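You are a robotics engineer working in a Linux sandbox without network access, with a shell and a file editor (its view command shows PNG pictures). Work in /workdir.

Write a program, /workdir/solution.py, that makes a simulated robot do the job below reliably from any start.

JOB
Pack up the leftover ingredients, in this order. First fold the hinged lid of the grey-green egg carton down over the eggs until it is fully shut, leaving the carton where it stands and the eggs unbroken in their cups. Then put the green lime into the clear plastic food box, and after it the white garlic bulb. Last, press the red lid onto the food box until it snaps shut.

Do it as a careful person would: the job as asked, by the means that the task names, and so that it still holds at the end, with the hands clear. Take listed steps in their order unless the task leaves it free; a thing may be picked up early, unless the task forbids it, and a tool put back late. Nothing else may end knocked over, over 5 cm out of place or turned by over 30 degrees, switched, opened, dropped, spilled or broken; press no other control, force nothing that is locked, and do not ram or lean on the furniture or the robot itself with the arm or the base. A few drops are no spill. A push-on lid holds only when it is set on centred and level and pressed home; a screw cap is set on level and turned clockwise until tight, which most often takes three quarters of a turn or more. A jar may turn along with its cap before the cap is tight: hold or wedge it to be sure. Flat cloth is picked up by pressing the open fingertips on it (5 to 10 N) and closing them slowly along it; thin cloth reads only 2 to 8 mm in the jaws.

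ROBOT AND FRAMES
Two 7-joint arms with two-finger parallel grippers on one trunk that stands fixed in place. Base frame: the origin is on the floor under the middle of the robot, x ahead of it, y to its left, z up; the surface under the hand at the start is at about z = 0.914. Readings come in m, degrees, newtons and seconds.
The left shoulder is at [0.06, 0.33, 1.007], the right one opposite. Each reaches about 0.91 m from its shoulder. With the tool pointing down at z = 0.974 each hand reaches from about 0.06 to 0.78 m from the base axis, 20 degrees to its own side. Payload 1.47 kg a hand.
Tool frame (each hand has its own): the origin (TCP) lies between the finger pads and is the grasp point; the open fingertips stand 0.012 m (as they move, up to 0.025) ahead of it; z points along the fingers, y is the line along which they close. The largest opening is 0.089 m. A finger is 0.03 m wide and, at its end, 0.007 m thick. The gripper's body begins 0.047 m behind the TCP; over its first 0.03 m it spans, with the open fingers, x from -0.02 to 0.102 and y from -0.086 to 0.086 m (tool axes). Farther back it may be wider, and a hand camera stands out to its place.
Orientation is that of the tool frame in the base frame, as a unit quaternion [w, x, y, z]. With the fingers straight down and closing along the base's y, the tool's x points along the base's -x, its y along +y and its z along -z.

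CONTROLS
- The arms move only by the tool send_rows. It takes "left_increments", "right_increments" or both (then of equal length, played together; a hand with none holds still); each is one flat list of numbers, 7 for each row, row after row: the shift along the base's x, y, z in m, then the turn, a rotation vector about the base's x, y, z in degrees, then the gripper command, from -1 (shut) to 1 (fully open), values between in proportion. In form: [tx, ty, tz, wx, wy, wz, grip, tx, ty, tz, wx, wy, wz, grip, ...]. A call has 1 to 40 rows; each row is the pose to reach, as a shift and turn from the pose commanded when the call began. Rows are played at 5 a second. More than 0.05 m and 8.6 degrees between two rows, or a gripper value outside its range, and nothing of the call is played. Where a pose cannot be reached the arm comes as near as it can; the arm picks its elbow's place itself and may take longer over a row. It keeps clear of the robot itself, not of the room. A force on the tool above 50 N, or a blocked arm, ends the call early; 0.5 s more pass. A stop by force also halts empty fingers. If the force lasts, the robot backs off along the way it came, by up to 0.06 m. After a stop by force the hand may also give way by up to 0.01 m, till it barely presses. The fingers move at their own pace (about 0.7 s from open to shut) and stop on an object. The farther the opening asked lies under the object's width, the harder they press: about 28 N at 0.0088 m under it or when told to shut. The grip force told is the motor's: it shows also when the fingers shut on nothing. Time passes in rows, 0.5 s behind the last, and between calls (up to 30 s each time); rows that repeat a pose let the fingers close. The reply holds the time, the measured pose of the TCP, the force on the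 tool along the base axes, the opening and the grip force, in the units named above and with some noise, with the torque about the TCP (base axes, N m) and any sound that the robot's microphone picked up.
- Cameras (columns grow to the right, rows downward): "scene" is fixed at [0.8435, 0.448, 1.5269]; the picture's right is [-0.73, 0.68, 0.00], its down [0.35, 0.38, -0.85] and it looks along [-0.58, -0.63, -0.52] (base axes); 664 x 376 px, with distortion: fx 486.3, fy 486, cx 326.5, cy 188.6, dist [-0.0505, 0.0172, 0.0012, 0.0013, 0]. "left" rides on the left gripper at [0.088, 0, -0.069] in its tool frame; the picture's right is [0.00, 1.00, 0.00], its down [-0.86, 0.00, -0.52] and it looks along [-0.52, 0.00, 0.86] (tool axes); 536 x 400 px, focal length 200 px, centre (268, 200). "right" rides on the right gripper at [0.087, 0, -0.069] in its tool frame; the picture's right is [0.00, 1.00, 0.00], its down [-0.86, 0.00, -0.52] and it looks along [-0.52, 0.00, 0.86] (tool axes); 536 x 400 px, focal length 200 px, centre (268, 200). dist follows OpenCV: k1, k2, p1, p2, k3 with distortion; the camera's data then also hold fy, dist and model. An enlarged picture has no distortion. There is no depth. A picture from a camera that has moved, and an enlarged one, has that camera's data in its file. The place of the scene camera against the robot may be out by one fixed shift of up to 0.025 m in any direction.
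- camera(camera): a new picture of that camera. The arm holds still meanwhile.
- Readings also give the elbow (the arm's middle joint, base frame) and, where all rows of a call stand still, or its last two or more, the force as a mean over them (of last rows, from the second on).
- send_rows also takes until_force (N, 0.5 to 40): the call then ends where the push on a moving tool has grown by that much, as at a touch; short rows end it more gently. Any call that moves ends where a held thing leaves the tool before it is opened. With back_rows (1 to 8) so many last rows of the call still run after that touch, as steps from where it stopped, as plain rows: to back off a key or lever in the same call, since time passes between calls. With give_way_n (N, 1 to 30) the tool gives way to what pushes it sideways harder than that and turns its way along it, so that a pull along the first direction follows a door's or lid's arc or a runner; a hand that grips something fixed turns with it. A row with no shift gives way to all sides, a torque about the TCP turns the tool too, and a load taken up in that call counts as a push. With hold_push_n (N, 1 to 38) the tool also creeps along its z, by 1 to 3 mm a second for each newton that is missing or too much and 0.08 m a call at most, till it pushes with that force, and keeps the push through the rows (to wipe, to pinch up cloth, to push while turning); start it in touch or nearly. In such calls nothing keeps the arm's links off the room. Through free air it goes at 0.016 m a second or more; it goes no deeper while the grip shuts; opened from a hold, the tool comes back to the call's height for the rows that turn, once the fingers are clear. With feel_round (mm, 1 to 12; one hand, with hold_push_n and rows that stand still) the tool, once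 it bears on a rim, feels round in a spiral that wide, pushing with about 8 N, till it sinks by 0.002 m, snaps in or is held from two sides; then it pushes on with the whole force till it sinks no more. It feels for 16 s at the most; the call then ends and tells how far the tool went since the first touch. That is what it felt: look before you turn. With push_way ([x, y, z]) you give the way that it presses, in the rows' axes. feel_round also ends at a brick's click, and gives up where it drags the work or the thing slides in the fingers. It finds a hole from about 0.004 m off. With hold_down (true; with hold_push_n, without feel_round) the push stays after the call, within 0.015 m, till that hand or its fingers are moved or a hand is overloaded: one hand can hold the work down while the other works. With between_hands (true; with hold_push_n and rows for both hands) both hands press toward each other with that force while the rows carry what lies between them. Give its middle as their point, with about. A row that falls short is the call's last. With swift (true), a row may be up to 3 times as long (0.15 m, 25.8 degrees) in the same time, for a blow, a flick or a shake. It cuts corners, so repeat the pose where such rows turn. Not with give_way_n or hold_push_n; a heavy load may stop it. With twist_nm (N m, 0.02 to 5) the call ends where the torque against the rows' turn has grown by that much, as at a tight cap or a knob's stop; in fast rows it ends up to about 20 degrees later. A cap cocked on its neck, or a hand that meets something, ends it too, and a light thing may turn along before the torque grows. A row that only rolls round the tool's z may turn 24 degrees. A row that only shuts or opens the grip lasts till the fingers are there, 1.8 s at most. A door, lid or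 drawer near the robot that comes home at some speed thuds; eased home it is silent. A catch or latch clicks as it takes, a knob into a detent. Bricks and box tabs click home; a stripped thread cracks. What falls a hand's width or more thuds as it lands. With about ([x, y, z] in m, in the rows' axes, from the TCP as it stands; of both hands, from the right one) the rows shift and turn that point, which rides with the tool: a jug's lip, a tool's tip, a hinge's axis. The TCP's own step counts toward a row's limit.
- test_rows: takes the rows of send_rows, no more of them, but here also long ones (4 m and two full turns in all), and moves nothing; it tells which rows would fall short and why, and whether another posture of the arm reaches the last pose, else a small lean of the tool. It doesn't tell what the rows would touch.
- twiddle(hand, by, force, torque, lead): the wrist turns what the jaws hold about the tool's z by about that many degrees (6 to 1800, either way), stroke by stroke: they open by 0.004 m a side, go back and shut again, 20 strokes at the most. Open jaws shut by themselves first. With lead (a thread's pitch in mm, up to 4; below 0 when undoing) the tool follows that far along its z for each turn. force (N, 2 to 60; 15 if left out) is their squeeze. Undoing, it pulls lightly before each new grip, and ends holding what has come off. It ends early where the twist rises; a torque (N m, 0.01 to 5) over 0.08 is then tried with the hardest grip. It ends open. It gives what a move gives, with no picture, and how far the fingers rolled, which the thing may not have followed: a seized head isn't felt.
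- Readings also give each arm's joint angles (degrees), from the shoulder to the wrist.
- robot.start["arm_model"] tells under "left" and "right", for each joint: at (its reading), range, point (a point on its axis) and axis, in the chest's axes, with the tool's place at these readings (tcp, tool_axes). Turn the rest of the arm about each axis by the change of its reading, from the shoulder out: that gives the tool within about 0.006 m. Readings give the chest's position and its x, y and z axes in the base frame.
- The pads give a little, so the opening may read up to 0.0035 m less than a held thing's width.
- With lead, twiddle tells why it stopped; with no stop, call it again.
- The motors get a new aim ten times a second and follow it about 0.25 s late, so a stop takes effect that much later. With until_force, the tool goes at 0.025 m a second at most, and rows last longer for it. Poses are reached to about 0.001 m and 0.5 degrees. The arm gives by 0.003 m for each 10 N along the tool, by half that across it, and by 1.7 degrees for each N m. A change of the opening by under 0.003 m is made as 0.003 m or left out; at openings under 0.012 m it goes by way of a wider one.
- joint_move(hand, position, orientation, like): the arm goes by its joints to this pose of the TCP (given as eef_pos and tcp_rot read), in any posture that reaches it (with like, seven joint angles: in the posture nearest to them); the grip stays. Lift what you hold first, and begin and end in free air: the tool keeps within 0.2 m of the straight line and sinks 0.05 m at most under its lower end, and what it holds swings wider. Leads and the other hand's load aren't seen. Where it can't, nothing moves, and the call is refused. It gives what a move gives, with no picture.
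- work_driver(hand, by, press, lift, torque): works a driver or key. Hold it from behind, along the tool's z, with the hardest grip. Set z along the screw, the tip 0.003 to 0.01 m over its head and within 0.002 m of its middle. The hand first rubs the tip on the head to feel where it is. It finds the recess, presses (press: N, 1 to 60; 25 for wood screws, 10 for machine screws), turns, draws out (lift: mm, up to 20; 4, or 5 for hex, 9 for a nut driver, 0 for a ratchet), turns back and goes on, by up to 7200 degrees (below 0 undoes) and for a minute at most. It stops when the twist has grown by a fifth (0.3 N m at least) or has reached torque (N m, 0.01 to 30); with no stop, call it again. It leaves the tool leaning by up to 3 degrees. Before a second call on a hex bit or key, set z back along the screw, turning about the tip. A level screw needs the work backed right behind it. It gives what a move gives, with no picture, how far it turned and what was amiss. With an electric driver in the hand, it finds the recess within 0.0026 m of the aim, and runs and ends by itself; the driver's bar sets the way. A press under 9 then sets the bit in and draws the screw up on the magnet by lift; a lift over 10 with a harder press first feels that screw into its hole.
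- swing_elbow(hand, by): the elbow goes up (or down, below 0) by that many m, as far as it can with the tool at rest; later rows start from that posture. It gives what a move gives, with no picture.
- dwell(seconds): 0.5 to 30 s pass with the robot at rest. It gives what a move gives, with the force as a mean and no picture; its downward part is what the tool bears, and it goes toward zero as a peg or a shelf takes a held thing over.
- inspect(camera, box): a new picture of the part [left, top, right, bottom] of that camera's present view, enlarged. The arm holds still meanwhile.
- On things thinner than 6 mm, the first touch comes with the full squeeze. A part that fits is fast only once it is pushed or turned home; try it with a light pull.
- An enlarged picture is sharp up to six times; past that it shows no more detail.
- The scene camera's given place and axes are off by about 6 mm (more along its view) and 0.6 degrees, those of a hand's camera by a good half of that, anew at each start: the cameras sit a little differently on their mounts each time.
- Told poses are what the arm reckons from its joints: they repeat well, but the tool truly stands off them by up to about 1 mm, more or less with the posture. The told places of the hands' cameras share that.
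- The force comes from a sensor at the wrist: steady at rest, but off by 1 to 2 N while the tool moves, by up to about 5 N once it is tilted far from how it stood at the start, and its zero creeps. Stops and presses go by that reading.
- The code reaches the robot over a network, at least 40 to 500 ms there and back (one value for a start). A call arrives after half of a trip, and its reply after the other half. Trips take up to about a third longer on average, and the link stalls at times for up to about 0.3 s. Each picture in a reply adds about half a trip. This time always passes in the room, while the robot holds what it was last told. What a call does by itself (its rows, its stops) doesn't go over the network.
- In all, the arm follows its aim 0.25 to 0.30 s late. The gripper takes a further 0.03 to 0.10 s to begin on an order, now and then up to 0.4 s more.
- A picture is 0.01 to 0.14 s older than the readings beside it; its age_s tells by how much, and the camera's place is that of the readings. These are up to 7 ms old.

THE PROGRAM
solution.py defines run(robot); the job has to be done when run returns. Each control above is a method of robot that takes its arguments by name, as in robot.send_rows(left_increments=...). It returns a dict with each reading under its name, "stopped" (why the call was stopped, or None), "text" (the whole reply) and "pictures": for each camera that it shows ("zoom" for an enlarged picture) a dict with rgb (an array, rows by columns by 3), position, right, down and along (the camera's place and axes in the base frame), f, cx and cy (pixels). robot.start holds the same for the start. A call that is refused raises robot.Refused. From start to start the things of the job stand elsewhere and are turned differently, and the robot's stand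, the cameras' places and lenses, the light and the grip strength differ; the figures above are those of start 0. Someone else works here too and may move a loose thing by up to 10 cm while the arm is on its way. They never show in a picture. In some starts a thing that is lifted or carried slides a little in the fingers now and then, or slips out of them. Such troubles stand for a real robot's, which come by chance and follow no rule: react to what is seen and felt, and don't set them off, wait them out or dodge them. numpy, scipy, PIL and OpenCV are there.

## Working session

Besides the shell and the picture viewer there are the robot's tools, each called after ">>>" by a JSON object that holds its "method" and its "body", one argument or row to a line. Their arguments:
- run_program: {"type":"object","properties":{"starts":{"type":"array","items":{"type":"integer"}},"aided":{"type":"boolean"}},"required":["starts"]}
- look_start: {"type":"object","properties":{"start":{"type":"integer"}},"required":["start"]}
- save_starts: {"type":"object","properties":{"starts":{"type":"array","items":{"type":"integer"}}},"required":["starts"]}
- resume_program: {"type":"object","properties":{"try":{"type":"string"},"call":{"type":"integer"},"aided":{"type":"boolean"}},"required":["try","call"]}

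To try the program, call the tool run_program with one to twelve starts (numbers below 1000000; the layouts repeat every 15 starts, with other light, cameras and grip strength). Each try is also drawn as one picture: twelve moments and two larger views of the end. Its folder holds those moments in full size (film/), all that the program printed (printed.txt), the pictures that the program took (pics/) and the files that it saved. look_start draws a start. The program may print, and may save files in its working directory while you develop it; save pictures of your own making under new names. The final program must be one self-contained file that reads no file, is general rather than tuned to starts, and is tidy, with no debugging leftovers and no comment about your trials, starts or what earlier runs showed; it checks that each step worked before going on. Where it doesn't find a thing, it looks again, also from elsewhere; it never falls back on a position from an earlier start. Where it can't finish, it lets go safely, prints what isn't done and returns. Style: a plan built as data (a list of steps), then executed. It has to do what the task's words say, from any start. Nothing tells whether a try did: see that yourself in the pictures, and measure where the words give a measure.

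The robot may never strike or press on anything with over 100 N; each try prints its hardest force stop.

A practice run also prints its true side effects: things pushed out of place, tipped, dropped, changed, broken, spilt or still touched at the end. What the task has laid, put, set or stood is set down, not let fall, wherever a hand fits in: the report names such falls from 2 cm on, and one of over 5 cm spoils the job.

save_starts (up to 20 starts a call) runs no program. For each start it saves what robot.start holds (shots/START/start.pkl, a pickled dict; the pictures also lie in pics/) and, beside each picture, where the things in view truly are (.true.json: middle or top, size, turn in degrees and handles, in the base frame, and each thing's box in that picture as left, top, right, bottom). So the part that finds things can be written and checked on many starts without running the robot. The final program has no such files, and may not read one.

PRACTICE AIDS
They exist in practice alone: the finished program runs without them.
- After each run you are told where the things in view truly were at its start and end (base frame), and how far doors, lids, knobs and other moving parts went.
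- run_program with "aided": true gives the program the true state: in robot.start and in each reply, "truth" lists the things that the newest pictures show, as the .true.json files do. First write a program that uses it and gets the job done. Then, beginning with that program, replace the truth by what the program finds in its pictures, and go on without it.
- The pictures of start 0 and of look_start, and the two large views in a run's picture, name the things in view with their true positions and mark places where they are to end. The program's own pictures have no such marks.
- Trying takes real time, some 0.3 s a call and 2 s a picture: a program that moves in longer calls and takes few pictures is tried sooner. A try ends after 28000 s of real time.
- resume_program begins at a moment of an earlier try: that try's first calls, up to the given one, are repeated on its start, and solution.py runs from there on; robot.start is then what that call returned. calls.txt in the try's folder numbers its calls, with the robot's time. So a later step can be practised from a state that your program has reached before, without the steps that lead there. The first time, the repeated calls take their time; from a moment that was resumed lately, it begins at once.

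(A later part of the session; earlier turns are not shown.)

>>> {"method": "run_program", "body": {
  "starts": [30,46,47,48,49,50,51,52,53,54,55,56],
  "aided": true
}}

```text
start 30: the program ran to its end; ended at 326 s after 174 calls; force stops 0; side effects: none; picture: runs/021_start30/film.png
truly, at the start (base frame, m): egg box lid middle [0.493, 0.13, 1.007], turned to 75.0 degrees (shut 0.0, open 150.0); lime middle [0.513, -0.328, 0.937], turned 107.0 degrees; food box middle [0.541, -0.059, 0.944], turned -68.0 degrees; garlic bulb middle [0.594, -0.337, 0.94], turned 65.0 degrees; egg middle [0.405, 0.13, 0.947], turned 180.0 degrees; egg middle [0.405, 0.18, 0.947], turned 180.0 degrees; egg middle [0.455, 0.13, 0.947], turned 180.0 degrees; lid middle [0.32, -0.09, 0.922], turned -90.0 degrees; egg box middle [0.43, 0.13, 0.931], turned -90.0 degrees; egg middle [0.455, 0.18, 0.947], turned 180.0 degrees
truly, at the end (base frame, m): egg box lid middle [0.43, 0.13, 0.973], turned to -0.0 degrees (shut 0.0, open 150.0); food box middle [0.544, -0.045, 0.944], turned -67.0 degrees; lid middle [0.544, -0.045, 0.973], turned 112.0 degrees; egg box middle [0.43, 0.13, 0.931], turned -90.0 degrees; big wooden board middle [0.908, 0.049, 0.96], turned -90.0 degrees
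truly, parts that move: egg box lid turns from 0 (shut) to 150 (open) degrees: 75 at the start, -0 to 75 on the way, -0 at the end
put the lime into the food box: the right hand did not get through: the held thing left the tool
put the garlic bulb into the food box: the right hand did not get through: the held thing left the tool
put the garlic bulb into the food box: the food box has been moved
put the garlic bulb into the food box: the lime lay in the garlic's way
press the red lid onto the food box: the right hand did not get through: the held thing left the tool
press the red lid onto the food box: the lid has slid in the jaws
All done.

start 46: the program ran to its end; ended at 375 s after 214 calls; force stops 0; side effects: none; picture: runs/021_start46/film.png
truly, at the start (base frame, m): egg box lid middle [0.593, 0.18, 1.007], turned to 75.0 degrees (shut 0.0, open 150.0); lime middle [0.588, -0.416, 0.937], turned -10.0 degrees; food box middle [0.701, -0.092, 0.944], turned 94.0 degrees; garlic bulb middle [0.583, -0.057, 0.94], turned -141.0 degrees; egg middle [0.505, 0.18, 0.947], turned 180.0 degrees; egg middle [0.505, 0.231, 0.947], turned 180.0 degrees; egg middle [0.555, 0.18, 0.947], turned 180.0 degrees; egg box middle [0.53, 0.18, 0.931], turned -90.0 degrees; lid middle [0.462, -0.1, 0.922], turned -90.0 degrees; egg middle [0.555, 0.231, 0.947], turned 180.0 degrees
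truly, at the end (base frame, m): egg box lid middle [0.53, 0.18, 0.973], turned to -0.0 degrees (shut 0.0, open 150.0); food box middle [0.706, -0.09, 0.944], turned 90.0 degrees; lid middle [0.706, -0.09, 0.973], turned -90.0 degrees; burner cap middle [0.92, -0.198, 0.929], turned -90.0 degrees; egg box middle [0.53, 0.18, 0.931], turned -90.0 degrees; big wooden board middle [1.007, 0.099, 0.96], turned -90.0 degrees; wok side grate middle [1.058, -0.197, 0.927], turned -90.0 degrees
truly, parts that move: egg box lid turns from 0 (shut) to 150 (open) degrees: 75 at the start, -0 to 75 on the way, -0 at the end
put the lime into the food box: the right hand did not get through: the held thing left the tool
put the garlic bulb into the food box: the right hand did not get through: the held thing left the tool
press the red lid onto the food box: the right hand did not get through: the held thing left the tool
press the red lid onto the food box: the lid did not slip over the rim
press the red lid onto the food box: the lid did not slip over the rim
let go: the right hand did not get through: stopped in row 8 (right hand): the held thing left the tool; the commanded pose is now the measured one
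press the red lid onto the food box: the right hand did not get through: stopped in row 5 (right hand): the force on the tool changed by as much as was asked; the commanded pose now lies on the row's line, as far along as the tool got
All done.

start 47: the program ran to its end; ended at 224 s after 124 calls; force stops 0; side effects: none; picture: runs/021_start47/film.png
truly, at the start (base frame, m): egg box lid middle [0.543, 0.18, 1.007], turned to 75.0 degrees (shut 0.0, open 150.0); lime middle [0.476, -0.021, 0.937], turned -4.0 degrees; food box middle [0.61, -0.132, 0.944], turned 8.0 degrees; garlic bulb middle [0.48, -0.306, 0.94], turned -16.0 degrees; lid middle [0.37, -0.068, 0.922], turned -90.0 degrees
truly, at the end (base frame, m): egg box lid middle [0.48, 0.18, 0.973], turned to -0.0 degrees (shut 0.0, open 150.0); lime middle [0.568, -0.128, 0.941], turned 96.0 degrees; food box middle [0.612, -0.126, 0.944], turned 7.0 degrees; garlic bulb middle [0.643, -0.123, 0.944], turned 86.0 degrees; lid middle [0.612, -0.126, 0.973], turned -173.0 degrees; burner cap middle [0.87, -0.198, 0.929], turned -90.0 degrees; egg box middle [0.48, 0.18, 0.931], turned -90.0 degrees; wok side grate middle [1.007, -0.197, 0.927], turned -90.0 degrees; oval serving platter middle [0.932, 0.114, 0.996], turned -97.0 degrees; big wooden board middle [0.958, 0.099, 0.96], turned -90.0 degrees
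truly, parts that move: egg box lid turns from 0 (shut) to 150 (open) degrees: 75 at the start, -0 to 75 on the way, -0 at the end
put the lime into the food box: the right hand did not get through: the held thing left the tool
put the garlic bulb into the food box: the right hand did not get through: the held thing left the tool
press the red lid onto the food box: the right hand did not get through: the held thing left the tool
All done.

start 48: the program ran to its end; ended at 285 s after 144 calls; force stops 0; side effects: none; picture: runs/021_start48/film.png
truly, at the start (base frame, m): egg box lid middle [0.593, 0.13, 1.007], turned to 75.0 degrees (shut 0.0, open 150.0); lime middle [0.635, -0.381, 0.937], turned -85.0 degrees; food box middle [0.629, -0.1, 0.944], turned -177.0 degrees; garlic bulb middle [0.667, -0.485, 0.94], turned -143.0 degrees; lid middle [0.42, -0.092, 0.922], turned -90.0 degrees; egg middle [0.505, 0.13, 0.947], turned 180.0 degrees; egg middle [0.505, 0.18, 0.947], turned 180.0 degrees; egg box middle [0.53, 0.13, 0.931], turned -90.0 degrees; egg middle [0.555, 0.13, 0.947], turned 180.0 degrees; egg middle [0.555, 0.18, 0.947], turned 180.0 degrees
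truly, at the end (base frame, m): egg box lid middle [0.53, 0.13, 0.973], turned to -0.0 degrees (shut 0.0, open 150.0); food box middle [0.628, -0.097, 0.944], turned -177.0 degrees; lid middle [0.628, -0.097, 0.973], turned -177.0 degrees; egg box middle [0.53, 0.13, 0.931], turned -90.0 degrees; burner cap middle [0.92, -0.248, 0.929], turned -90.0 degrees; big wooden board middle [1.008, 0.049, 0.96], turned -90.0 degrees
truly, parts that move: egg box lid turns from 0 (shut) to 150 (open) degrees: 75 at the start, -0 to 75 on the way, -0 at the end
put the lime into the food box: the right hand did not get through: the held thing left the tool
put the garlic bulb into the food box: the right hand did not get through: the held thing left the tool
press the red lid onto the food box: the right hand did not get through: the held thing left the tool
All done.

start 49: the program ran to its end; ended at 262 s after 137 calls; force stops 0; side effects: none; picture: runs/021_start49/film.png
truly, at the start (base frame, m): egg box lid middle [0.493, 0.18, 1.007], turned to 75.0 degrees (shut 0.0, open 150.0); lime middle [0.559, -0.238, 0.937], turned 152.0 degrees; food box middle [0.532, 0.002, 0.944], turned 178.0 degrees; garlic bulb middle [0.505, -0.377, 0.94], turned 62.0 degrees; lid middle [0.357, -0.1, 0.922], turned -90.0 degrees; egg middle [0.405, 0.18, 0.947], turned 180.0 degrees; egg middle [0.455, 0.18, 0.947], turned 180.0 degrees; egg middle [0.405, 0.231, 0.947], turned 180.0 degrees; egg box middle [0.43, 0.18, 0.931], turned -90.0 degrees; egg middle [0.455, 0.231, 0.947], turned 180.0 degrees
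truly, at the end (base frame, m): egg box lid middle [0.43, 0.18, 0.973], turned to -0.0 degrees (shut 0.0, open 150.0); food box middle [0.527, 0.007, 0.944], turned 178.0 degrees; lid middle [0.527, 0.007, 0.973], turned 178.0 degrees; egg box middle [0.43, 0.18, 0.931], turned -90.0 degrees; burner cap middle [0.82, -0.198, 0.929], turned -90.0 degrees; oval serving platter middle [0.882, 0.114, 0.996], turned -97.0 degrees; big wooden board middle [0.907, 0.099, 0.96], turned -90.0 degrees
truly, parts that move: egg box lid turns from 0 (shut) to 150 (open) degrees: 75 at the start, -0 to 75 on the way, -0 at the end
fold the egg carton shut: the carton's lid is not fully down
put the lime into the food box: the right hand did not get through: the held thing left the tool
put the garlic bulb into the food box: the fruit did not get to the bottom of the box
press the red lid onto the food box: the right hand did not get through: the held thing left the tool
All done.

start 50: the program ran to its end; ended at 262 s after 161 calls; force stops 0; side effects: none; picture: runs/021_start50/film.png
truly, at the start (base frame, m): egg box lid middle [0.543, 0.18, 1.007], turned to 75.0 degrees (shut 0.0, open 150.0); lime middle [0.579, -0.311, 0.937], turned -87.0 degrees; food box middle [0.61, -0.065, 0.944], turned -84.0 degrees; garlic bulb middle [0.398, -0.222, 0.94], turned 97.0 degrees; egg middle [0.455, 0.18, 0.947], turned 180.0 degrees; egg middle [0.455, 0.231, 0.947], turned 180.0 degrees; egg middle [0.505, 0.18, 0.947], turned 180.0 degrees; egg box middle [0.48, 0.18, 0.931], turned -90.0 degrees; egg middle [0.505, 0.231, 0.947], turned 180.0 degrees; lid middle [0.37, -0.064, 0.922], turned -90.0 degrees
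truly, at the end (base frame, m): egg box lid middle [0.48, 0.18, 0.973], turned to -0.0 degrees (shut 0.0, open 150.0); lime middle [0.612, -0.103, 0.939], turned -7.0 degrees; food box middle [0.609, -0.068, 0.944], turned -84.0 degrees; garlic bulb middle [0.601, -0.026, 0.944], turned 67.0 degrees; lid middle [0.658, -0.064, 0.962], turned -84.0 degrees; egg box middle [0.48, 0.18, 0.931], turned -90.0 degrees; big wooden board middle [0.957, 0.099, 0.96], turned -90.0 degrees; wok side grate middle [1.008, -0.197, 0.927], turned -90.0 degrees; centre grate middle [1.007, 0.1, 0.927], turned -90.0 degrees
truly, parts that move: egg box lid turns from 0 (shut) to 150 (open) degrees: 75 at the start, -0 to 75 on the way, -0 at the end
put the lime into the food box: the right hand did not get through: the held thing left the tool
put the garlic bulb into the food box: the right hand did not get through: the held thing left the tool
press the red lid onto the food box: the right hand did not get through: the held thing left the tool
press the red lid onto the food box: the right hand did not get through: it fell short
press the red lid onto the food box: the right hand did not get through: it fell short
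press the red lid onto the food box: the right hand did not get through: it fell short
press the red lid onto the food box: the right hand did not get through: it fell short
press the red lid onto the food box: the right hand did not get through: it fell short
press the red lid onto the food box: the right hand did not get through: it fell short
press the red lid onto the food box: the right hand did not get through: it fell short
press the red lid onto the food box: the right hand did not get through: it fell short
press the red lid onto the food box: the right hand did not get through: it fell short
press the red lid onto the food box: the right hand did not get through: it fell short
press the red lid onto the food box: the right hand did not get through: it fell short
Not done: press the red lid onto the food box

start 51: the program ran to its end; ended at 236 s after 150 calls; force stops 0; side effects: none; picture: runs/021_start51/film.png
truly, at the start (base frame, m): egg box lid middle [0.593, 0.13, 1.007], turned to 75.0 degrees (shut 0.0, open 150.0); lime middle [0.538, -0.449, 0.937], turned -105.0 degrees; food box middle [0.61, -0.205, 0.944], turned -133.0 degrees; garlic bulb middle [0.714, -0.377, 0.94], turned 63.0 degrees; lid middle [0.42, -0.185, 0.922], turned -90.0 degrees; egg middle [0.505, 0.18, 0.947], turned 180.0 degrees; egg middle [0.555, 0.18, 0.947], turned 180.0 degrees
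truly, at the end (base frame, m): egg box lid middle [0.53, 0.13, 0.973], turned to -0.0 degrees (shut 0.0, open 150.0); lime middle [0.586, -0.23, 0.941], turned 143.0 degrees; food box middle [0.61, -0.205, 0.944], turned -133.0 degrees; garlic bulb middle [0.635, -0.173, 0.944], turned 20.0 degrees; lid middle [0.649, -0.25, 0.957], turned 45.0 degrees; egg box middle [0.53, 0.13, 0.931], turned -90.0 degrees; wok side grate middle [1.057, -0.247, 0.927], turned -90.0 degrees
truly, parts that move: egg box lid turns from 0 (shut) to 150 (open) degrees: 75 at the start, -0 to 75 on the way, -0 at the end
put the lime into the food box: the right hand did not get through: the held thing left the tool
put the garlic bulb into the food box: the fruit did not get to the bottom of the box
press the red lid onto the food box: the right hand did not get through: the held thing left the tool
press the red lid onto the food box: the right hand did not get through: it fell short
press the red lid onto the food box: the right hand did not get through: it fell short
press the red lid onto the food box: the right hand did not get through: it fell short
press the red lid onto the food box: the right hand did not get through: it fell short
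press the red lid onto the food box: the right hand did not get through: it fell short
press the red lid onto the food box: the right hand did not get through: it fell short
press the red lid onto the food box: the right hand did not get through: it fell short
press the red lid onto the food box: the right hand did not get through: it fell short
press the red lid onto the food box: the right hand did not get through: it fell short
press the red lid onto the food box: the right hand did not get through: it fell short
press the red lid onto the food box: the right hand did not get through: it fell short
Not done: press the red lid onto the food box

start 52: the program ran to its end; ended at 269 s after 145 calls; force stops 0; side effects: none; picture: runs/021_start52/film.png
truly, at the start (base frame, m): egg box lid middle [0.543, 0.23, 1.007], turned to 75.0 degrees (shut 0.0, open 150.0); lime middle [0.404, -0.388, 0.937], turned -118.0 degrees; food box middle [0.62, -0.135, 0.944], turned 29.0 degrees; garlic bulb middle [0.551, -0.341, 0.94], turned -153.0 degrees; egg middle [0.455, 0.23, 0.947], turned 180.0 degrees; lid middle [0.37, -0.196, 0.922], turned -90.0 degrees; egg middle [0.505, 0.23, 0.947], turned 180.0 degrees; egg box middle [0.48, 0.23, 0.931], turned -90.0 degrees; egg middle [0.455, 0.281, 0.947], turned 180.0 degrees; egg middle [0.505, 0.281, 0.947], turned 180.0 degrees
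truly, at the end (base frame, m): egg box lid middle [0.48, 0.23, 0.973], turned to -0.0 degrees (shut 0.0, open 150.0); food box middle [0.623, -0.142, 0.944], turned 31.0 degrees; lid middle [0.623, -0.142, 0.973], turned 31.0 degrees; burner cap middle [0.87, -0.148, 0.929], turned -90.0 degrees; egg box middle [0.48, 0.23, 0.931], turned -90.0 degrees; wok side grate middle [1.008, -0.147, 0.927], turned -90.0 degrees; oval serving platter middle [0.932, 0.164, 0.996], turned -97.0 degrees
truly, parts that move: egg box lid turns from 0 (shut) to 150 (open) degrees: 75 at the start, -0 to 75 on the way, -0 at the end
put the lime into the food box: the right hand did not get through: the held thing left the tool
put the garlic bulb into the food box: the right hand did not get through: the held thing left the tool
press the red lid onto the food box: the right hand did not get through: the held thing left the tool
All done.

start 53: the program ran to its end; ended at 253 s after 142 calls; force stops 0; side effects: none; picture: runs/021_start53/film.png
truly, at the start (base frame, m): egg box lid middle [0.543, 0.23, 1.007], turned to 75.0 degrees (shut 0.0, open 150.0); lime middle [0.665, -0.019, 0.937], turned 66.0 degrees; food box middle [0.523, 0.036, 0.944], turned 82.0 degrees; garlic bulb middle [0.51, -0.151, 0.94], turned -15.0 degrees; egg middle [0.455, 0.23, 0.947], turned 180.0 degrees; lid middle [0.37, 0.0, 0.922], turned -90.0 degrees; egg middle [0.455, 0.28, 0.947], turned 180.0 degrees; egg middle [0.505, 0.23, 0.947], turned 180.0 degrees; egg box middle [0.48, 0.23, 0.931], turned -90.0 degrees; egg middle [0.505, 0.28, 0.947], turned 180.0 degrees
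truly, at the end (base frame, m): egg box lid middle [0.48, 0.23, 0.973], turned to -0.0 degrees (shut 0.0, open 150.0); food box middle [0.526, 0.03, 0.944], turned 82.0 degrees; lid middle [0.526, 0.03, 0.973], turned -98.0 degrees; egg box middle [0.48, 0.23, 0.931], turned -90.0 degrees; burner cap middle [0.87, -0.148, 0.929], turned -90.0 degrees
truly, parts that move: egg box lid turns from 0 (shut) to 150 (open) degrees: 75 at the start, -0 to 75 on the way, -0 at the end
put the lime into the food box: the right hand did not get through: the held thing left the tool
put the garlic bulb into the food box: the right hand did not get through: the held thing left the tool
press the red lid onto the food box: the right hand did not get through: the held thing left the tool
All done.

start 54: the program ran to its end; ended at 294 s after 138 calls; force stops 0; side effects: none; picture: runs/021_start54/film.png
truly, at the start (base frame, m): egg box lid middle [0.493, 0.13, 1.007], turned to 75.0 degrees (shut 0.0, open 150.0); lime middle [0.489, -0.462, 0.937], turned -105.0 degrees; food box middle [0.388, -0.051, 0.944], turned 1.0 degrees; garlic bulb middle [0.497, -0.146, 0.94], turned -84.0 degrees; lid middle [0.239, -0.15, 0.922], turned -90.0 degrees; egg middle [0.405, 0.13, 0.947], turned 180.0 degrees; egg middle [0.405, 0.18, 0.947], turned 180.0 degrees; egg middle [0.455, 0.13, 0.947], turned 180.0 degrees; egg box middle [0.43, 0.13, 0.931], turned -90.0 degrees; egg middle [0.455, 0.18, 0.947], turned 180.0 degrees
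truly, at the end (base frame, m): egg box lid middle [0.43, 0.13, 0.973], turned to -0.0 degrees (shut 0.0, open 150.0); food box middle [0.382, -0.047, 0.944], turned 1.0 degrees; lid middle [0.382, -0.047, 0.973], turned -179.0 degrees; egg box middle [0.43, 0.13, 0.931], turned -90.0 degrees
truly, parts that move: egg box lid turns from 0 (shut) to 150 (open) degrees: 75 at the start, -0 to 75 on the way, -0 at the end
put the lime into the food box: the right hand did not get through: the held thing left the tool
put the garlic bulb into the food box: the right hand did not get through: the held thing left the tool
press the red lid onto the food box: the right hand did not get through: the held thing left the tool
All done.

start 55: the program ran to its end; ended at 197 s after 106 calls; force stops 0; side effects: none; picture: runs/021_start55/film.png
truly, at the start (base frame, m): egg box lid middle [0.543, 0.23, 1.007], turned to 75.0 degrees (shut 0.0, open 150.0); lime middle [0.45, -0.232, 0.937], turned 35.0 degrees; food box middle [0.6, -0.102, 0.944], turned 168.0 degrees; garlic bulb middle [0.658, -0.304, 0.94], turned -35.0 degrees; egg middle [0.455, 0.23, 0.947], turned 180.0 degrees; egg middle [0.455, 0.28, 0.947], turned 180.0 degrees; egg middle [0.505, 0.23, 0.947], turned 180.0 degrees; egg box middle [0.48, 0.23, 0.931], turned -90.0 degrees; lid middle [0.315, -0.05, 0.922], turned -90.0 degrees; egg middle [0.505, 0.28, 0.947], turned 180.0 degrees
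truly, at the end (base frame, m): egg box lid middle [0.48, 0.23, 0.973], turned to -0.0 degrees (shut 0.0, open 150.0); food box middle [0.6, -0.095, 0.944], turned 169.0 degrees; lid middle [0.6, -0.095, 0.973], turned 169.0 degrees; burner cap middle [0.87, -0.148, 0.929], turned -90.0 degrees; egg box middle [0.48, 0.23, 0.931], turned -90.0 degrees; wok side grate middle [1.007, -0.147, 0.927], turned -90.0 degrees
truly, parts that move: egg box lid turns from 0 (shut) to 150 (open) degrees: 75 at the start, -0 to 75 on the way, -0 at the end
put the lime into the food box: the fruit did not get to the bottom of the box
put the garlic bulb into the food box: the fruit did not get to the bottom of the box
press the red lid onto the food box: the right hand did not get through: the held thing left the tool
All done.

start 56: the program ran to its end; ended at 218 s after 123 calls; force stops 0; side effects: none; picture: runs/021_start56/film.png
truly, at the start (base frame, m): egg box lid middle [0.493, 0.23, 1.007], turned to 75.0 degrees (shut 0.0, open 150.0); lime middle [0.564, -0.374, 0.937], turned 148.0 degrees; food box middle [0.548, -0.133, 0.944], turned 156.0 degrees; garlic bulb middle [0.546, -0.277, 0.94], turned -11.0 degrees; lid middle [0.32, -0.152, 0.922], turned -90.0 degrees; egg middle [0.405, 0.23, 0.947], turned 180.0 degrees; egg middle [0.455, 0.23, 0.947], turned 180.0 degrees; egg box middle [0.43, 0.23, 0.931], turned -90.0 degrees; egg middle [0.405, 0.281, 0.947], turned 180.0 degrees; egg middle [0.455, 0.281, 0.947], turned 180.0 degrees
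truly, at the end (base frame, m): egg box lid middle [0.43, 0.23, 0.973], turned to -0.0 degrees (shut 0.0, open 150.0); food box middle [0.551, -0.13, 0.944], turned 158.0 degrees; lid middle [0.551, -0.13, 0.973], turned 158.0 degrees; burner cap middle [0.82, -0.148, 0.929], turned -90.0 degrees; egg box middle [0.43, 0.23, 0.931], turned -90.0 degrees; wok side grate middle [0.958, -0.147, 0.927], turned -90.0 degrees
truly, parts that move: egg box lid turns from 0 (shut) to 150 (open) degrees: 75 at the start, -0 to 75 on the way, -0 at the end
put the lime into the food box: the fruit did not get to the bottom of the box
put the garlic bulb into the food box: the right hand did not get through: the held thing left the tool
press the red lid onto the food box: the right hand did not get through: the held thing left the tool
All done.
```

```bash
cd /workdir; for s in 50 51; do echo == $s; cut -c1-220 runs/021_start$s/log.txt | awk '/DROP lid/{f=1} f' | head -24; done; echo == 46;  cut -c1-200 runs/021_start46/log.txt | awk '/DROP lid/{f=1} f' | grep -v "'taken'" | head -90
```

```text
== 50
 88   170 DROP lid 3 0.15537921344971992 (0.5688 -0.0710 1.0343 y95.8 t20.2)
 89   171 PRINT press the red lid onto the food box: the right hand did not get through: the held thing left the tool
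 92   176     ! right [0.3392, -0.0643, 1.0468] [47.8, -18.3, -3.8, 122.3, -0.9, 75.8, 44.1] 1.3019 ['taken']
 92   176       truth lime [0.612, -0.103, 0.939] -7.0 129
 92   176       truth food box [0.609, -0.068, 0.944] -84.0 0
 92   176       truth garlic bulb [0.601, -0.026, 0.944] 67.0 0
 92   176       truth lid [0.658, -0.064, 0.962] -84.0 66
 92   176 recognise red lid -> 0.00 None
 95   182     ! right [0.4612, -0.0945, 1.2637] [45.1, 8.3, -17.7, 57.1, 2.6, 110.6, -86.4] 1.2899 ['taken']
 95   182 recognise red lid -> 0.41 (0.6338 -0.0660 0.9507 y94.0 t55.6)
 97   186     ! right [0.6046, -0.069, 1.0845] [44.1, 32.5, -32.1, 56.9, 16.7, 94.6, 13.7] 1.2302 ['taken']
 97   186 recognise red lid -> 0.91 (0.6518 -0.0653 0.9585 y95.6 t63.8)
 97   186 choose_grip  -> [(0.6098 -0.0672 0.9140 y96.1 t0.0) (-0.0350 0.0423 0.0381 y-0.0 t0.0)]
101   192 PRINT press the red lid onto the food box: the right hand did not get through: it fell short
103   194     ! right [0.6181, -0.0702, 1.0915] [42.6, 34.0, -32.0, 53.7, 17.3, 94.3, 11.5] 1.225 ['taken']
103   194 recognise red lid -> 0.93 (0.6518 -0.0653 0.9582 y95.5 t63.8)
103   194 choose_grip  -> [(0.6098 -0.0672 0.9140 y96.1 t0.0) (-0.0350 0.0423 0.0381 y-0.0 t0.0)]
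107   199 PRINT press the red lid onto the food box: the right hand did not get through: it fell short
109   201     ! right [0.6189, -0.0699, 1.0909] [44.1, 34.9, -35.5, 53.4, 19.8, 94.8, 10.8] 1.2229 ['taken']
109   201 recognise red lid -> 0.94 (0.6517 -0.0652 0.9579 y95.4 t63.6)
109   201 choose_grip  -> [(0.6098 -0.0672 0.9140 y96.1 t0.0) (-0.0350 0.0423 0.0381 y-0.0 t0.0)]
113   206 PRINT press the red lid onto the food box: the right hand did not get through: it fell short
115   208     ! right [0.6175, -0.0691, 1.0893] [43.3, 33.6, -32.5, 55.0, 17.5, 93.5, 11.4] 1.2269 ['taken']
115   208 recognise red lid -> 0.93 (0.6517 -0.0652 0.9582 y95.5 t63.9)
== 51
 73   128 DROP lid 3 0.2322705607449288 (0.5791 -0.1755 1.0348 y47.0 t20.1)
 74   130 PRINT press the red lid onto the food box: the right hand did not get through: the held thing left the tool
 77   133     ! right [0.3913, -0.184, 1.0466] [34.8, -23.2, -9.3, 126.2, -3.4, 76.7, 26.6] 1.2971 ['taken']
 77   133       truth lid [0.649, -0.25, 0.957] 45.0 50
 77   133 recognise red lid -> 0.00 None
 80   138     ! right [0.461, -0.095, 1.2641] [43.0, 7.8, -15.1, 57.7, 2.2, 110.2, -86.5] 1.2899 ['taken']
 80   138 recognise red lid -> 0.33 (0.6831 -0.2566 0.9833 y55.8 t40.5)
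 82   140     ! right [0.5025, -0.3211, 1.2656] [22.7, 9.8, -27.5, 54.1, 5.2, 117.4, -88.0] 1.2879 ['taken']
 82   140 recognise red lid -> 0.47 (0.6266 -0.2275 0.9886 y41.4 t31.7)
 84   145     ! right [0.6063, -0.205, 1.1204] [41.8, 24.8, -43.1, 64.9, 17.0, 96.5, 52.1] 1.2571 ['taken']
 84   145 recognise red lid -> 0.98 (0.6459 -0.2439 0.9501 y45.5 t47.9)
 86   146     ! right [0.6247, -0.2227, 1.0837] [40.2, 25.5, -42.1, 70.3, 16.8, 89.9, 45.6] 1.2551 ['taken']
 86   146 recognise red lid -> 0.99 (0.6462 -0.2447 0.9499 y45.4 t48.6)
 86   146 choose_grip  -> [(0.6106 -0.2037 0.9140 y46.9 t0.0) (-0.0350 0.0423 0.0381 y-0.0 t0.0)]
 90   153 PRINT press the red lid onto the food box: the right hand did not get through: it fell short
 92   155     ! right [0.6245, -0.2249, 1.0819] [29.6, 22.4, -26.4, 71.0, 10.0, 88.6, 49.8] 1.26 ['taken']
 92   155 recognise red lid -> 0.99 (0.6463 -0.2445 0.9504 y45.4 t48.7)
 92   155 choose_grip  -> [(0.6106 -0.2037 0.9140 y46.9 t0.0) (-0.0350 0.0423 0.0381 y-0.0 t0.0)]
 96   161 PRINT press the red lid onto the food box: the right hand did not get through: it fell short
 98   164     ! right [0.6254, -0.2222, 1.0832] [20.6, 21.3, -13.5, 70.8, 5.0, 88.1, 52.7] 1.2609 ['taken']
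 98   164 recognise red lid -> 0.99 (0.6461 -0.2449 0.9500 y45.3 t48.7)
 98   164 choose_grip  -> [(0.6106 -0.2037 0.9140 y46.9 t0.0) (-0.0350 0.0423 0.0381 y-0.0 t0.0)]
102   170 PRINT press the red lid onto the food box: the right hand did not get through: it fell short
104   172     ! right [0.6245, -0.2237, 1.0835] [17.2, 21.2, -9.0, 70.5, 3.4, 88.5, 52.9] 1.2612 ['taken']
== 46
102   177 DROP lid 2 0.39287585423376314 (0.5749 -0.0947 1.0368 y16.9 t8.4)
103   178 PRINT press the red lid onto the food box: the right hand did not get through: the held thing left the tool
106   181       truth lid [0.553, -0.07, 0.922] 179.0 0
106   181 recognise red lid -> 0.51 (0.5550 -0.0701 0.9140 y-0.5 t0.0)
109   185 recognise red lid -> 1.00 (0.5550 -0.0698 0.9140 y-0.6 t0.0)
112   190 recognise food box -> 0.60 (0.7031 -0.0927 0.9140 y94.5 t0.0)
112   190 contents  -> {lime:(-0.0462 -0.0034 0.0040 y74.7 t0.0), garlic bulb:(0.0060 -0.0120 0.0040 y0.0 t0.0)}
112   190 choose_grip  -> [(0.7031 -0.0927 0.9140 y94.5 t0.0) (0.0000 0.0423 0.0381 y-0.0 t0.0)]
114   192 still_there red lid 0.84 (0.5560 -0.0699 0.9140 y-0.3 t0.0) was (0.5550 -0.0698 0.9140 y-0.6 t0.0) -> True
115   194 feel left 0.0006 at (0.5555 -0.0276 0.9575 y-0.6 t0.2) -> False
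116   196 feel left 0.0025 at (0.5559 -0.0275 0.9516 y-0.6 t0.0) -> True
117   197 set_jaws 0.000 gap 0.0119 at (0.5559 -0.0274 0.9518 y-0.6 t0.5) -> None
119   200       truth lid [0.553, -0.071, 1.007] 179.0 0
119   200 grip_shown 0.80 d [ 0.4895 -0.1722  0.7452] rot [ 0.5  0.9 -0.1] -> (0.0000 0.0423 0.0381 y-0.0 t0.0)
121   203       truth lid [0.719, -0.092, 1.026] -86.0 20
121   203 grip_shown 0.80 d [-0.4234 -1.8146  0.5867] rot [-0.6  0.5  0.3] -> (0.0000 0.0423 0.0381 y-0.0 t0.0)
121   203 still_there food box 0.35 (0.7034 -0.0924 0.9140 y94.4 t0.0) was (0.7031 -0.0927 0.9140 y94.5 t0.0) -> True
124   210 feel left 0.0035 at (0.6481 -0.0972 1.0080 y94.5 t19.8) -> True
126   214 feel left 0.0102 at (0.6615 -0.0958 1.0121 y94.0 t0.7) -> True
126   214 PRINT press the red lid onto the food box: the lid did not slip over the rim
129   222 feel left 0.0012 at (0.5545 -0.0276 0.9664 y-0.5 t0.3) -> False
130   226 feel left 0.0088 at (0.5557 -0.0273 0.9559 y-0.5 t0.3) -> True
131   227 set_jaws 0.026 gap 0.0261 at (0.5557 -0.0273 0.9560 y-0.5 t0.3) -> None
134   232       truth lime [0.709, -0.138, 0.939] -13.0 153
134   232       truth food box [0.704, -0.093, 0.944] 93.0 0
134   232       truth garlic bulb [0.709, -0.053, 0.936] -4.0 131
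134   232       truth lid [0.553, -0.069, 0.922] 179.0 0
134   232 recognise red lid -> 1.00 (0.5555 -0.0691 0.9140 y-0.5 t0.0)
137   237 recognise food box -> 0.56 (0.7056 -0.0929 0.9140 y93.1 t0.0)
137   237 contents  -> {lime:(-0.0462 -0.0031 0.0040 y71.4 t0.0), garlic bulb:(0.0180 0.0120 0.0040 y0.0 t0.0)}
137   237 choose_grip  -> [(0.7056 -0.0929 0.9140 y93.1 t0.0) (-0.0200 0.0423 0.0381 y-0.0 t0.0)]
139   239 still_there red lid 0.88 (0.5554 -0.0691 0.9140 y-0.2 t0.0) was (0.5555 -0.0691 0.9140 y-0.5 t0.0) -> True
140   241 feel left 0.0009 at (0.5352 -0.0268 0.9574 y-0.5 t0.2) -> False
141   243 feel left 0.0025 at (0.5359 -0.0261 0.9515 y-0.5 t0.2) -> True
142   244 set_jaws 0.000 gap 0.0119 at (0.5360 -0.0262 0.9519 y-0.5 t0.3) -> None
144   247       truth lid [0.553, -0.069, 1.007] 180.0 0
144   247 grip_shown 0.71 d [ 0.1477 -0.313  -0.0639] rot [0.1 0.5 0.1] -> (-0.0200 0.0423 0.0381 y-0.0 t0.0)
146   250       truth lid [0.721, -0.093, 1.025] -87.0 20
146   250 grip_shown 0.70 d [-1.2077 -1.7576  0.3439] rot [-0.7  0.5  0.3] -> (-0.0200 0.0423 0.0381 y-0.0 t0.0)
146   250 still_there food box 0.35 (0.7059 -0.0930 0.9140 y93.1 t0.0) was (0.7056 -0.0929 0.9140 y93.1 t0.0) -> True
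149   257 feel left 0.0040 at (0.6509 -0.1153 1.0067 y93.0 t19.9) -> True
151   262 feel left 0.0104 at (0.6643 -0.1148 1.0123 y92.8 t0.9) -> True
151   262 PRINT press the red lid onto the food box: the lid did not slip over the rim
153   265     ! right [0.5887, -0.0631, 1.0391] [43.6, 25.0, -23.1, 74.1, 9.6, 82.6, -16.1] 1.2521 ['stopped in row 8 (right hand): the held thing left the tool; the commanded pose is now the measured
153   265 PRINT let go: the right hand did not get through: stopped in row 8 (right hand): the held thing left the tool; the commanded pose is now the measured one
156   268       truth lime [0.709, -0.139, 0.939] -14.0 153
156   268       truth food box [0.705, -0.093, 0.944] 92.0 0
156   268       truth garlic bulb [0.711, -0.053, 0.936] -6.0 131
156   268       truth lid [0.629, -0.08, 0.953] -95.0 42
156   268 recognise red lid -> 1.00 (0.6352 -0.0795 0.9453 y84.9 t42.5)
159   273 recognise red lid -> 0.85 (0.6365 -0.0801 0.9457 y84.9 t38.9)
159   273 choose_grip  -> [(0.7056 -0.0929 0.9140 y-86.9 t0.0) (0.0350 -0.0423 0.0381 y-0.0 t0.0)]
161   277 still_there red lid 0.69 (0.6372 -0.0796 0.9462 y84.9 t38.9) was (0.6365 -0.0801 0.9457 y84.9 t38.9) -> True
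162   279 feel left 0.0012 at (0.6448 -0.0457 1.0052 y84.8 t39.0) -> False
163   281 feel left 0.0054 at (0.6466 -0.0455 1.0030 y84.9 t38.9) -> True
164   282 set_jaws 0.000 gap 0.0119 at (0.6467 -0.0453 1.0035 y84.9 t39.0) -> None
166   284       truth garlic bulb [0.712, -0.053, 0.936] -6.0 131
166   284       truth lid [0.63, -0.079, 1.037] -95.0 41
166   284 grip_shown 0.73 d [ 1.2371 -0.6454 -1.4297] rot [-3.1  0.2 -0.2] -> (0.0350 -0.0423 0.0381 y-0.0 t0.0)
168   290       truth lid [0.721, -0.091, 1.024] 93.0 18
168   290 grip_shown 0.55 d [7.234  0.0924 0.5706] rot [-8.7 -1.8  0. ] -> (0.0288 -0.0475 0.0298 y0.1 t8.9)
168   290 still_there food box 0.31 (0.7036 -0.0960 0.9140 y96.8 t0.0) was (0.7056 -0.0929 0.9140 y93.1 t0.0) -> True
170   294 PRINT press the red lid onto the food box: the right hand did not get through: stopped in row 5 (right hand): the force on the tool changed by as much as was asked; the commanded pose now li
173   302 feel left 0.0009 at (0.5902 -0.1116 0.9662 y-0.6 t0.1) -> False
174   305 feel left 0.0075 at (0.5908 -0.1114 0.9546 y-0.6 t0.1) -> True
175   306 set_jaws 0.026 gap 0.0261 at (0.5898 -0.1118 0.9546 y-0.6 t0.1) -> None
178   310       truth lid [0.556, -0.068, 0.922] 179.0 0
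178   310 recognise red lid -> 0.70 (0.5588 -0.0686 0.9140 y179.4 t0.0)
180   314 recognise red lid -> 1.00 (0.5581 -0.0683 0.9140 y-0.5 t0.0)
183   318 recognise food box -> 0.57 (0.7066 -0.0935 0.9140 y91.8 t0.0)
183   318 contents  -> {lime:(-0.0463 -0.0031 0.0040 y75.0 t0.0), garlic bulb:(0.0180 0.0120 0.0040 y0.0 t0.0)}
183   318 choose_grip  -> [(0.7066 -0.0935 0.9140 y91.8 t0.0) (-0.0200 0.0423 0.0381 y-0.0 t0.0)]
185   320 still_there red lid 0.86 (0.5582 -0.0680 0.9140 y-0.3 t0.0) was (0.5581 -0.0683 0.9140 y-0.5 t0.0) -> True
186   322 feel left 0.0013 at (0.5381 -0.0249 0.9573 y-0.6 t0.1) -> False
187   324 feel left 0.0022 at (0.5386 -0.0257 0.9513 y-0.6 t0.0) -> True
188   326 set_jaws 0.000 gap 0.0119 at (0.5385 -0.0257 0.9516 y-0.6 t0.1) -> None
190   328       truth lid [0.555, -0.068, 1.007] 179.0 0
190   328 grip_shown 0.72 d [ 0.1721 -0.2399  0.027 ] rot [-0.3  0.5 -0. ] -> (-0.0200 0.0423 0.0381 y-0.0 t0.0)
192   332       truth lid [0.723, -0.095, 1.026] -88.0 20
192   332 grip_shown 0.70 d [-3.8621 -1.8191  0.0976] rot [-1.2 -1.2  0.4] -> (-0.0150 0.0434 0.0392 y-0.4 t1.7)
192   332 still_there food box 0.36 (0.7071 -0.0938 0.9140 y91.7 t0.0) was (0.7066 -0.0935 0.9140 y91.8 t0.0) -> True
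195   339 feel left 0.0019 at (0.6520 -0.1104 1.0082 y90.7 t18.7) -> True
197   344 feel left 0.0084 at (0.6657 -0.1099 1.0073 y91.1 t1.8) -> True
198   345 set_jaws 0.024 gap 0.0241 at (0.6674 -0.1099 1.0073 y91.1 t1.8) -> None
202   350       truth lime [0.709, -0.136, 0.939] -16.0 153
202   350       truth food box [0.706, -0.091, 0.944] 90.0 0
202   350       truth garlic bulb [0.714, -0.051, 0.936] -7.0 131
202   350       truth lid [0.706, -0.091, 0.975] -89.0 0
202   350 recognise red lid -> 1.00 (0.7080 -0.0908 0.9658 y90.6 t0.5)
204   352 still_there red lid 0.90 (0.7084 -0.0909 0.9658 y90.9 t0.5) was (0.7080 -0.0908 0.9658 y90.6 t0.5) -> True
```

```bash
cd /workdir; echo == 49; cut -c1-200 runs/021_start49/log.txt | head -24;  echo == 30; cut -c1-200 runs/021_start30/log.txt | awk '/DROP garlic/{f=1} f' | grep -v "'taken'" | head -50
```

```text
== 49
  2     2     ! left [0.4443, 0.1933, 1.2153] [35.0, -6.6, -13.8, 82.4, -1.4, 104.3, -107.6] 1.3041 ['taken']
  2     2 carton_in  -> [(0.4256 0.1750 0.9140 y-90.1 t0.0) 78.1368]
  4     6     ! left [0.4187, 0.1807, 1.1557] [27.7, -14.9, -4.1, 101.3, -1.1, 93.6, -19.1] 1.304 ['taken']
  4     6 carton_in  -> [(0.4286 0.1750 0.9140 y-90.5 t0.0) 76.5876]
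  6    10     ! left [0.5359, 0.1746, 1.1234] [23.0, 6.3, -5.5, 83.6, 0.8, 90.7, 17.0] 1.2921 ['taken']
  6    10 carton_in  -> [(0.4280 0.1779 0.9140 y-90.6 t0.0) 73.6839]
  8    20     ! left [0.4066, 0.1746, 1.0383] [28.3, -19.3, -3.7, 124.6, -1.0, 74.6, 24.5] 1.3009 ['heard: click']
 10    26 feel left 0.0086 at (0.4038 0.1755 1.0085 y-0.6 t0.3) -> True
 13    30     ! left [0.4228, 0.1813, 1.155] [31.6, -14.5, -7.5, 100.9, -2.1, 93.4, -18.4] 1.304 ['taken']
 13    30 carton_in  -> [(0.4302 0.1746 0.9140 y-89.3 t0.0) 20.1417]
 13    30 PRINT fold the egg carton shut: the carton's lid is not fully down
 15    34     ! left [0.4219, 0.1677, 1.215] [39.5, -9.1, -12.8, 84.9, -2.5, 104.0, -106.6] 1.304 ['taken']
 15    34 carton_in  -> [(0.4257 0.1765 0.9140 y-90.1 t0.0) 9.7729]
 17    38     ! left [0.4188, 0.1835, 1.1547] [32.4, -15.6, -8.3, 102.0, -2.1, 93.1, -18.3] 1.3029 ['taken']
 17    38 carton_in  -> [(0.4328 0.1756 0.9140 y90.1 t0.0) 9.7097]
 19    45 feel left 0.0132 at (0.4270 0.1750 1.0085 y-0.1 t0.1) -> True
 20    48 push 12 z 1.0082 F [-4.0, 2.0, 12.0]  -> None
 24    54     ! left [0.4273, 0.1819, 1.1551] [29.3, -13.7, -6.2, 100.2, -1.3, 93.3, -19.1] 1.3039 ['taken']
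 24    54 carton_in  -> [(0.4341 0.1748 0.9140 y89.9 t0.0) 9.5483]
 25    57 FAULTS {'lime': (2, 0.3018559117968728), 'garlic bulb': (3, 0.93631363728374), 'lid': (2, 0.9021576284116797)}
 27    59     ! right [0.4613, -0.0956, 1.2649] [56.4, 9.8, -32.5, 56.1, 5.5, 111.5, -88.8] 1.288 ['taken']
 27    59       truth lime [0.559, -0.238, 0.937] 152.0 0
 27    59       truth food box [0.532, 0.002, 0.944] 178.0 0
 27    59       truth garlic bulb [0.505, -0.377, 0.94] 62.0 0
== 30
 50    95 DROP garlic bulb 2 0.4826648379472938 (0.5602 -0.1727 1.0270 y11.8 t5.5)
 51    97 PRINT put the garlic bulb into the food box: the right hand did not get through: the held thing left the tool
 54   100       truth lime [0.556, -0.08, 0.941] -167.0 0
 54   100       truth food box [0.541, -0.058, 0.944] -68.0 0
 54   100       truth garlic bulb [0.555, -0.158, 0.94] 75.0 0
 54   100 recognise food box -> 0.81 (0.5409 -0.0581 0.9140 y111.8 t0.0)
 54   100 contents  -> {lime:(-0.0255 -0.0041 0.0040 y-102.3 t0.0)}
 56   102 recognise garlic bulb -> 0.41 (0.6685 -0.3853 0.9140 y0.4 t0.0)
 58   106 recognise garlic bulb -> 0.37 (0.6655 -0.3751 0.9140 y45.1 t0.0)
 60   112 recognise garlic bulb -> 0.38 (0.6656 0.1228 0.9140 y0.0 t0.0)
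 62   115 recognise garlic bulb -> 0.74 (0.5549 -0.1595 0.9140 y-0.2 t0.0)
 64   117 recognise garlic bulb -> 0.74 (0.5546 -0.1583 0.9140 y0.3 t0.0)
 66   119 still_there garlic bulb 0.52 (0.5545 -0.1567 0.9140 y0.3 t0.0) was (0.5546 -0.1583 0.9140 y0.3 t0.0) -> True
 67   122 feel left 0.0006 at (0.5544 -0.1588 0.9478 y95.1 t0.1) -> False
 68   124 set_jaws 0.000 gap 0.0576 at (0.5543 -0.1588 0.9479 y94.6 t0.0) -> None
 71   129       truth lime [0.552, -0.063, 0.942] -163.0 18
 71   129       truth food box [0.541, -0.048, 0.944] -67.0 0
 71   129       truth garlic bulb [0.532, -0.032, 1.018] 3.0 10
 71   129 still_there food box 0.54 (0.5430 -0.0462 0.9140 y108.7 t0.0) was (0.5409 -0.0581 0.9140 y111.8 t0.0) -> False
 71   129 PRINT put the garlic bulb into the food box: the food box has been moved
 74   136 feel left 0.0006 at (0.5548 -0.1587 0.9633 y94.8 t0.3) -> False
 75   141 feel left 0.0050 at (0.5545 -0.1590 0.9479 y94.6 t0.3) -> True
 76   142 set_jaws 0.072 gap 0.0716 at (0.5544 -0.1591 0.9480 y94.6 t0.3) -> None
 79   147       truth garlic bulb [0.555, -0.159, 0.94] 75.0 0
 79   147 recognise food box -> 0.77 (0.5407 -0.0479 0.9140 y112.6 t0.0)
 79   147 contents  -> {lime:(-0.0180 -0.0031 0.0040 y-100.6 t0.0)}
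 82   156 feel left 0.0007 at (0.5476 -0.0557 0.9608 y22.4 t0.3) -> False
 83   160 PRINT put the garlic bulb into the food box: the lime lay in the garlic's way
 86   162       truth lime [0.564, -0.088, 0.941] -155.0 0
 86   162       truth food box [0.542, -0.049, 0.944] -67.0 0
 86   162 recognise food box -> 0.79 (0.5414 -0.0488 0.9140 y112.8 t0.0)
 86   162 contents  -> {lime:(-0.0439 -0.0037 0.0040 y-87.7 t0.0)}
 88   165 recognise garlic bulb -> 0.84 (0.5542 -0.1590 0.9140 y44.8 t0.0)
 90   167 still_there garlic bulb 0.61 (0.5548 -0.1582 0.9140 y44.8 t0.0) was (0.5542 -0.1590 0.9140 y44.8 t0.0) -> True
 91   170 feel left 0.0005 at (0.5541 -0.1588 0.9472 y79.9 t0.3) -> False
 92   172 set_jaws 0.000 gap 0.0568 at (0.5538 -0.1583 0.9478 y79.9 t0.0) -> None
 95   176       truth garlic bulb [0.529, -0.023, 1.018] 23.0 11
 95   176 still_there food box 0.50 (0.5435 -0.0473 0.9140 y109.1 t0.0) was (0.5414 -0.0488 0.9140 y112.8 t0.0) -> True
 96   180 feel left 0.0008 at (0.5311 -0.0241 0.9589 y23.0 t9.9) -> False
 97   182 feel left 0.0110 at (0.5308 -0.0242 0.9544 y22.6 t9.9) -> True
 98   184 set_jaws 0.064 gap 0.0644 at (0.5308 -0.0244 0.9543 y22.5 t9.9) -> None
102   189       truth lime [0.563, -0.086, 0.941] -154.0 0
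102   189       truth food box [0.541, -0.047, 0.944] -67.0 0
102   189       truth garlic bulb [0.527, -0.019, 0.944] 23.0 0
102   189 recognise food box -> 0.89 (0.5406 -0.0462 0.9140 y112.8 t0.0)
102   189 contents  -> {lime:(-0.0446 -0.0036 0.0040 y-82.7 t0.0), garlic bulb:(0.0300 0.0060 0.0040 y0.0 t0.0)}
104   192 recognise red lid -> 0.97 (0.3193 -0.0898 0.9140 y89.7 t0.0)
107   196 recognise food box -> 0.87 (0.5404 -0.0462 0.9140 y112.9 t0.0)
107   196 contents  -> {lime:(-0.0446 -0.0034 0.0040 y-83.3 t0.0), garlic bulb:(0.0260 -0.0060 0.0040 y0.0 t0.0)}
107   196 choose_grip  -> [(0.5404 -0.0462 0.9140 y-67.1 t0.0) (0.0000 -0.0423 0.0381 y-0.0 t0.0)]
```

```bash
cd /workdir; for r in runs/015_* runs/016_* runs/021_*; do echo -n "$r: "; grep -A1 -E "feel left .* t(1[7-9]|2[0-3])\.[0-9]\) " $r/log.txt | grep feel | awk '{printf "%s %s %s | ", $5,$9,$13}'; echo; done; grep -E "calibrate" runs/0{15,16,21}_*/log.txt | cut -c1-150
```

```text
runs/015_start19: 0.0005 1.0072 False | 0.0056 1.0043 True | 
runs/015_start22: 0.0011 1.0079 False | 0.0054 1.0045 True | 
runs/015_start28: 0.0006 1.0066 False | 0.0064 1.0052 True | 
runs/015_start8: 0.0005 1.0066 False | 0.0051 1.0043 True | 
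runs/016_start30: 
runs/016_start31: 0.0011 1.0088 False | 0.0084 1.0105 True | 
runs/016_start32: 0.0002 1.0070 False | 0.0063 1.0051 True | 
runs/016_start33: 0.0006 1.0068 False | 0.0057 1.0047 True | 
runs/016_start34: 0.0008 1.0073 False | 0.0059 1.0043 True | 
runs/016_start35: 0.0007 1.0072 False | 0.0074 1.0050 True | 
runs/016_start36: 0.0007 1.0076 False | 0.0082 1.0073 True | 
runs/016_start39: 0.0006 1.0070 False | 0.0049 1.0044 True | 
runs/016_start40: 0.0004 1.0095 False | 0.0045 1.0065 True | 
runs/016_start41: 0.0010 1.0071 False | 0.0044 1.0039 True | 
runs/016_start42: 0.0011 1.0067 False | 0.0048 1.0047 True | 
runs/016_start44: 0.0008 1.0087 False | 0.0050 1.0046 True | 
runs/021_start30: 0.0005 1.0072 False | 0.0053 1.0048 True | 
runs/021_start46: 0.0035 1.0080 True | 0.0102 1.0121 True | 0.0040 1.0067 True | 0.0104 1.0123 True | 0.0019 1.0082 True | 0.0084 1.0073 True | 
runs/021_start47: 0.0003 1.0071 False | 0.0049 1.0046 True | 
runs/021_start48: 0.0008 1.0066 False | 0.0057 1.0047 True | 
runs/021_start49: 0.0009 1.0075 False | 0.0046 1.0043 True | 
runs/021_start50: 
runs/021_start51: 
runs/021_start52: 0.0004 1.0067 False | 
runs/021_start53: 0.0004 1.0066 False | 0.0057 1.0049 True | 
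runs/021_start54: 0.0004 1.0070 False | 0.0055 1.0046 True | 
runs/021_start55: 0.0006 1.0068 False | 0.0047 1.0043 True | 
runs/021_start56: 0.0005 1.0065 False | 0.0046 1.0038 True | 
runs/015_start19/log.txt: 24    49 calibrate  -> [[ 0.0009  0.0015  0.0031 -0.0074  0.0069 -0.0014] 0.0001]
runs/015_start22/log.txt: 24    53 calibrate  -> [[-0.0022 -0.0021 -0.0038 -0.0067 -0.0028 -0.0015] 0.0002]
runs/015_start28/log.txt: 24    55 calibrate  -> [[ 0.0001 -0.0025 -0.0033 -0.003   0.0062  0.0032] 0.0001]
runs/015_start8/log.txt: 24    53 calibrate  -> [[ 0.0056  0.0002  0.0065 -0.0038  0.0069  0.0017] 0.0001]
runs/016_start30/log.txt: 24    51 calibrate  -> [[ 0.0057  0.      0.0007 -0.0018 -0.005   0.0021] 0.0001]
runs/016_start31/log.txt: 24    48 calibrate  -> [[-0.0032 -0.0008  0.0047  0.0019  0.0055 -0.0019] 0.0001]
runs/016_start32/log.txt: 24    56 calibrate  -> [[ 0.0005  0.0015 -0.0014  0.0024 -0.0002 -0.0001] 0.0002]
runs/016_start33/log.txt: 25    62 calibrate  -> [[ 0.0037 -0.0014 -0.0007 -0.0035 -0.0027 -0.0011] 0.0001]
runs/016_start34/log.txt: 24    51 calibrate  -> [[-0.001   0.0006 -0.0066 -0.0048  0.0021 -0.0043] 0.0001]
runs/016_start35/log.txt: 24    59 calibrate  -> [[-0.0008 -0.0026  0.0036 -0.0029 -0.0028  0.0008] 0.0002]
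runs/016_start36/log.txt: 24    51 calibrate  -> [[-0.0003 -0.0023  0.0067 -0.0049 -0.0067  0.0013] 0.0001]
runs/016_start39/log.txt: 24    52 calibrate  -> [[-0.0029 -0.0014  0.0039  0.0015 -0.0015 -0.002 ] 0.0004]
runs/016_start40/log.txt: 24    52 calibrate  -> [[-0.003  -0.0027  0.0015 -0.0029  0.0101 -0.0007] 0.0002]
runs/016_start41/log.txt: 24    50 calibrate  -> [[-0.0016 -0.0033  0.006   0.0043  0.0017 -0.0006] 0.0001]
runs/016_start42/log.txt: 24    54 calibrate  -> [[-0.0004 -0.0026 -0.0033 -0.0048  0.0009 -0.0009] 0.0001]
runs/016_start44/log.txt: 24    49 calibrate  -> [[ 0.0012 -0.0034  0.0004 -0.004   0.0007  0.0023] 0.0001]
runs/021_start30/log.txt: 24    51 calibrate  -> [[ 0.0056  0.0004  0.0008 -0.0001 -0.0049  0.0018] 0.0001]
runs/021_start46/log.txt: 24    48 calibrate  -> [[-0.0016  0.0018  0.0091 -0.0061 -0.0018 -0.0052] 0.0001]
runs/021_start47/log.txt: 25    57 calibrate  -> [[-0.0028 -0.0012 -0.0038  0.005   0.0034 -0.0007] 0.0002]
runs/021_start48/log.txt: 24    54 calibrate  -> [[-0.0035 -0.0056 -0.0011 -0.0106 -0.0093 -0.0007] 0.0001]
runs/021_start49/log.txt: 35    77 calibrate  -> [[ 0.0001 -0.004  -0.0035 -0.0049 -0.0055 -0.0001] 0.0002]
runs/021_start50/log.txt: 24    55 calibrate  -> [[-0.0046 -0.0006  0.0084  0.0011 -0.0015 -0.0012] 0.0001]
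runs/021_start51/log.txt: 25    58 calibrate  -> [[-0.0004 -0.0035  0.0025 -0.0051  0.0007 -0.0014] 0.0001]
runs/021_start52/log.txt: 24    51 calibrate  -> [[ 0.0007 -0.0039 -0.0035 -0.0003  0.0063  0.0024] 0.0001]
runs/021_start53/log.txt: 24    52 calibrate  -> [[ 0.0013  0.0022 -0.0052  0.0001 -0.0025 -0.0027] 0.0001]
runs/021_start54/log.txt: 24    60 calibrate  -> [[ 0.0001 -0.001   0.0034  0.0049  0.0027 -0.0021] 0.0005]
runs/021_start55/log.txt: 24    52 calibrate  -> [[-0.0021 -0.0006  0.0044 -0.0092 -0.0018 -0.0019] 0.0002]
runs/021_start56/log.txt: 24    52 calibrate  -> [[-0.0023 -0.001  -0.0021 -0.0058  0.0025 -0.0048] 0.0002]
```

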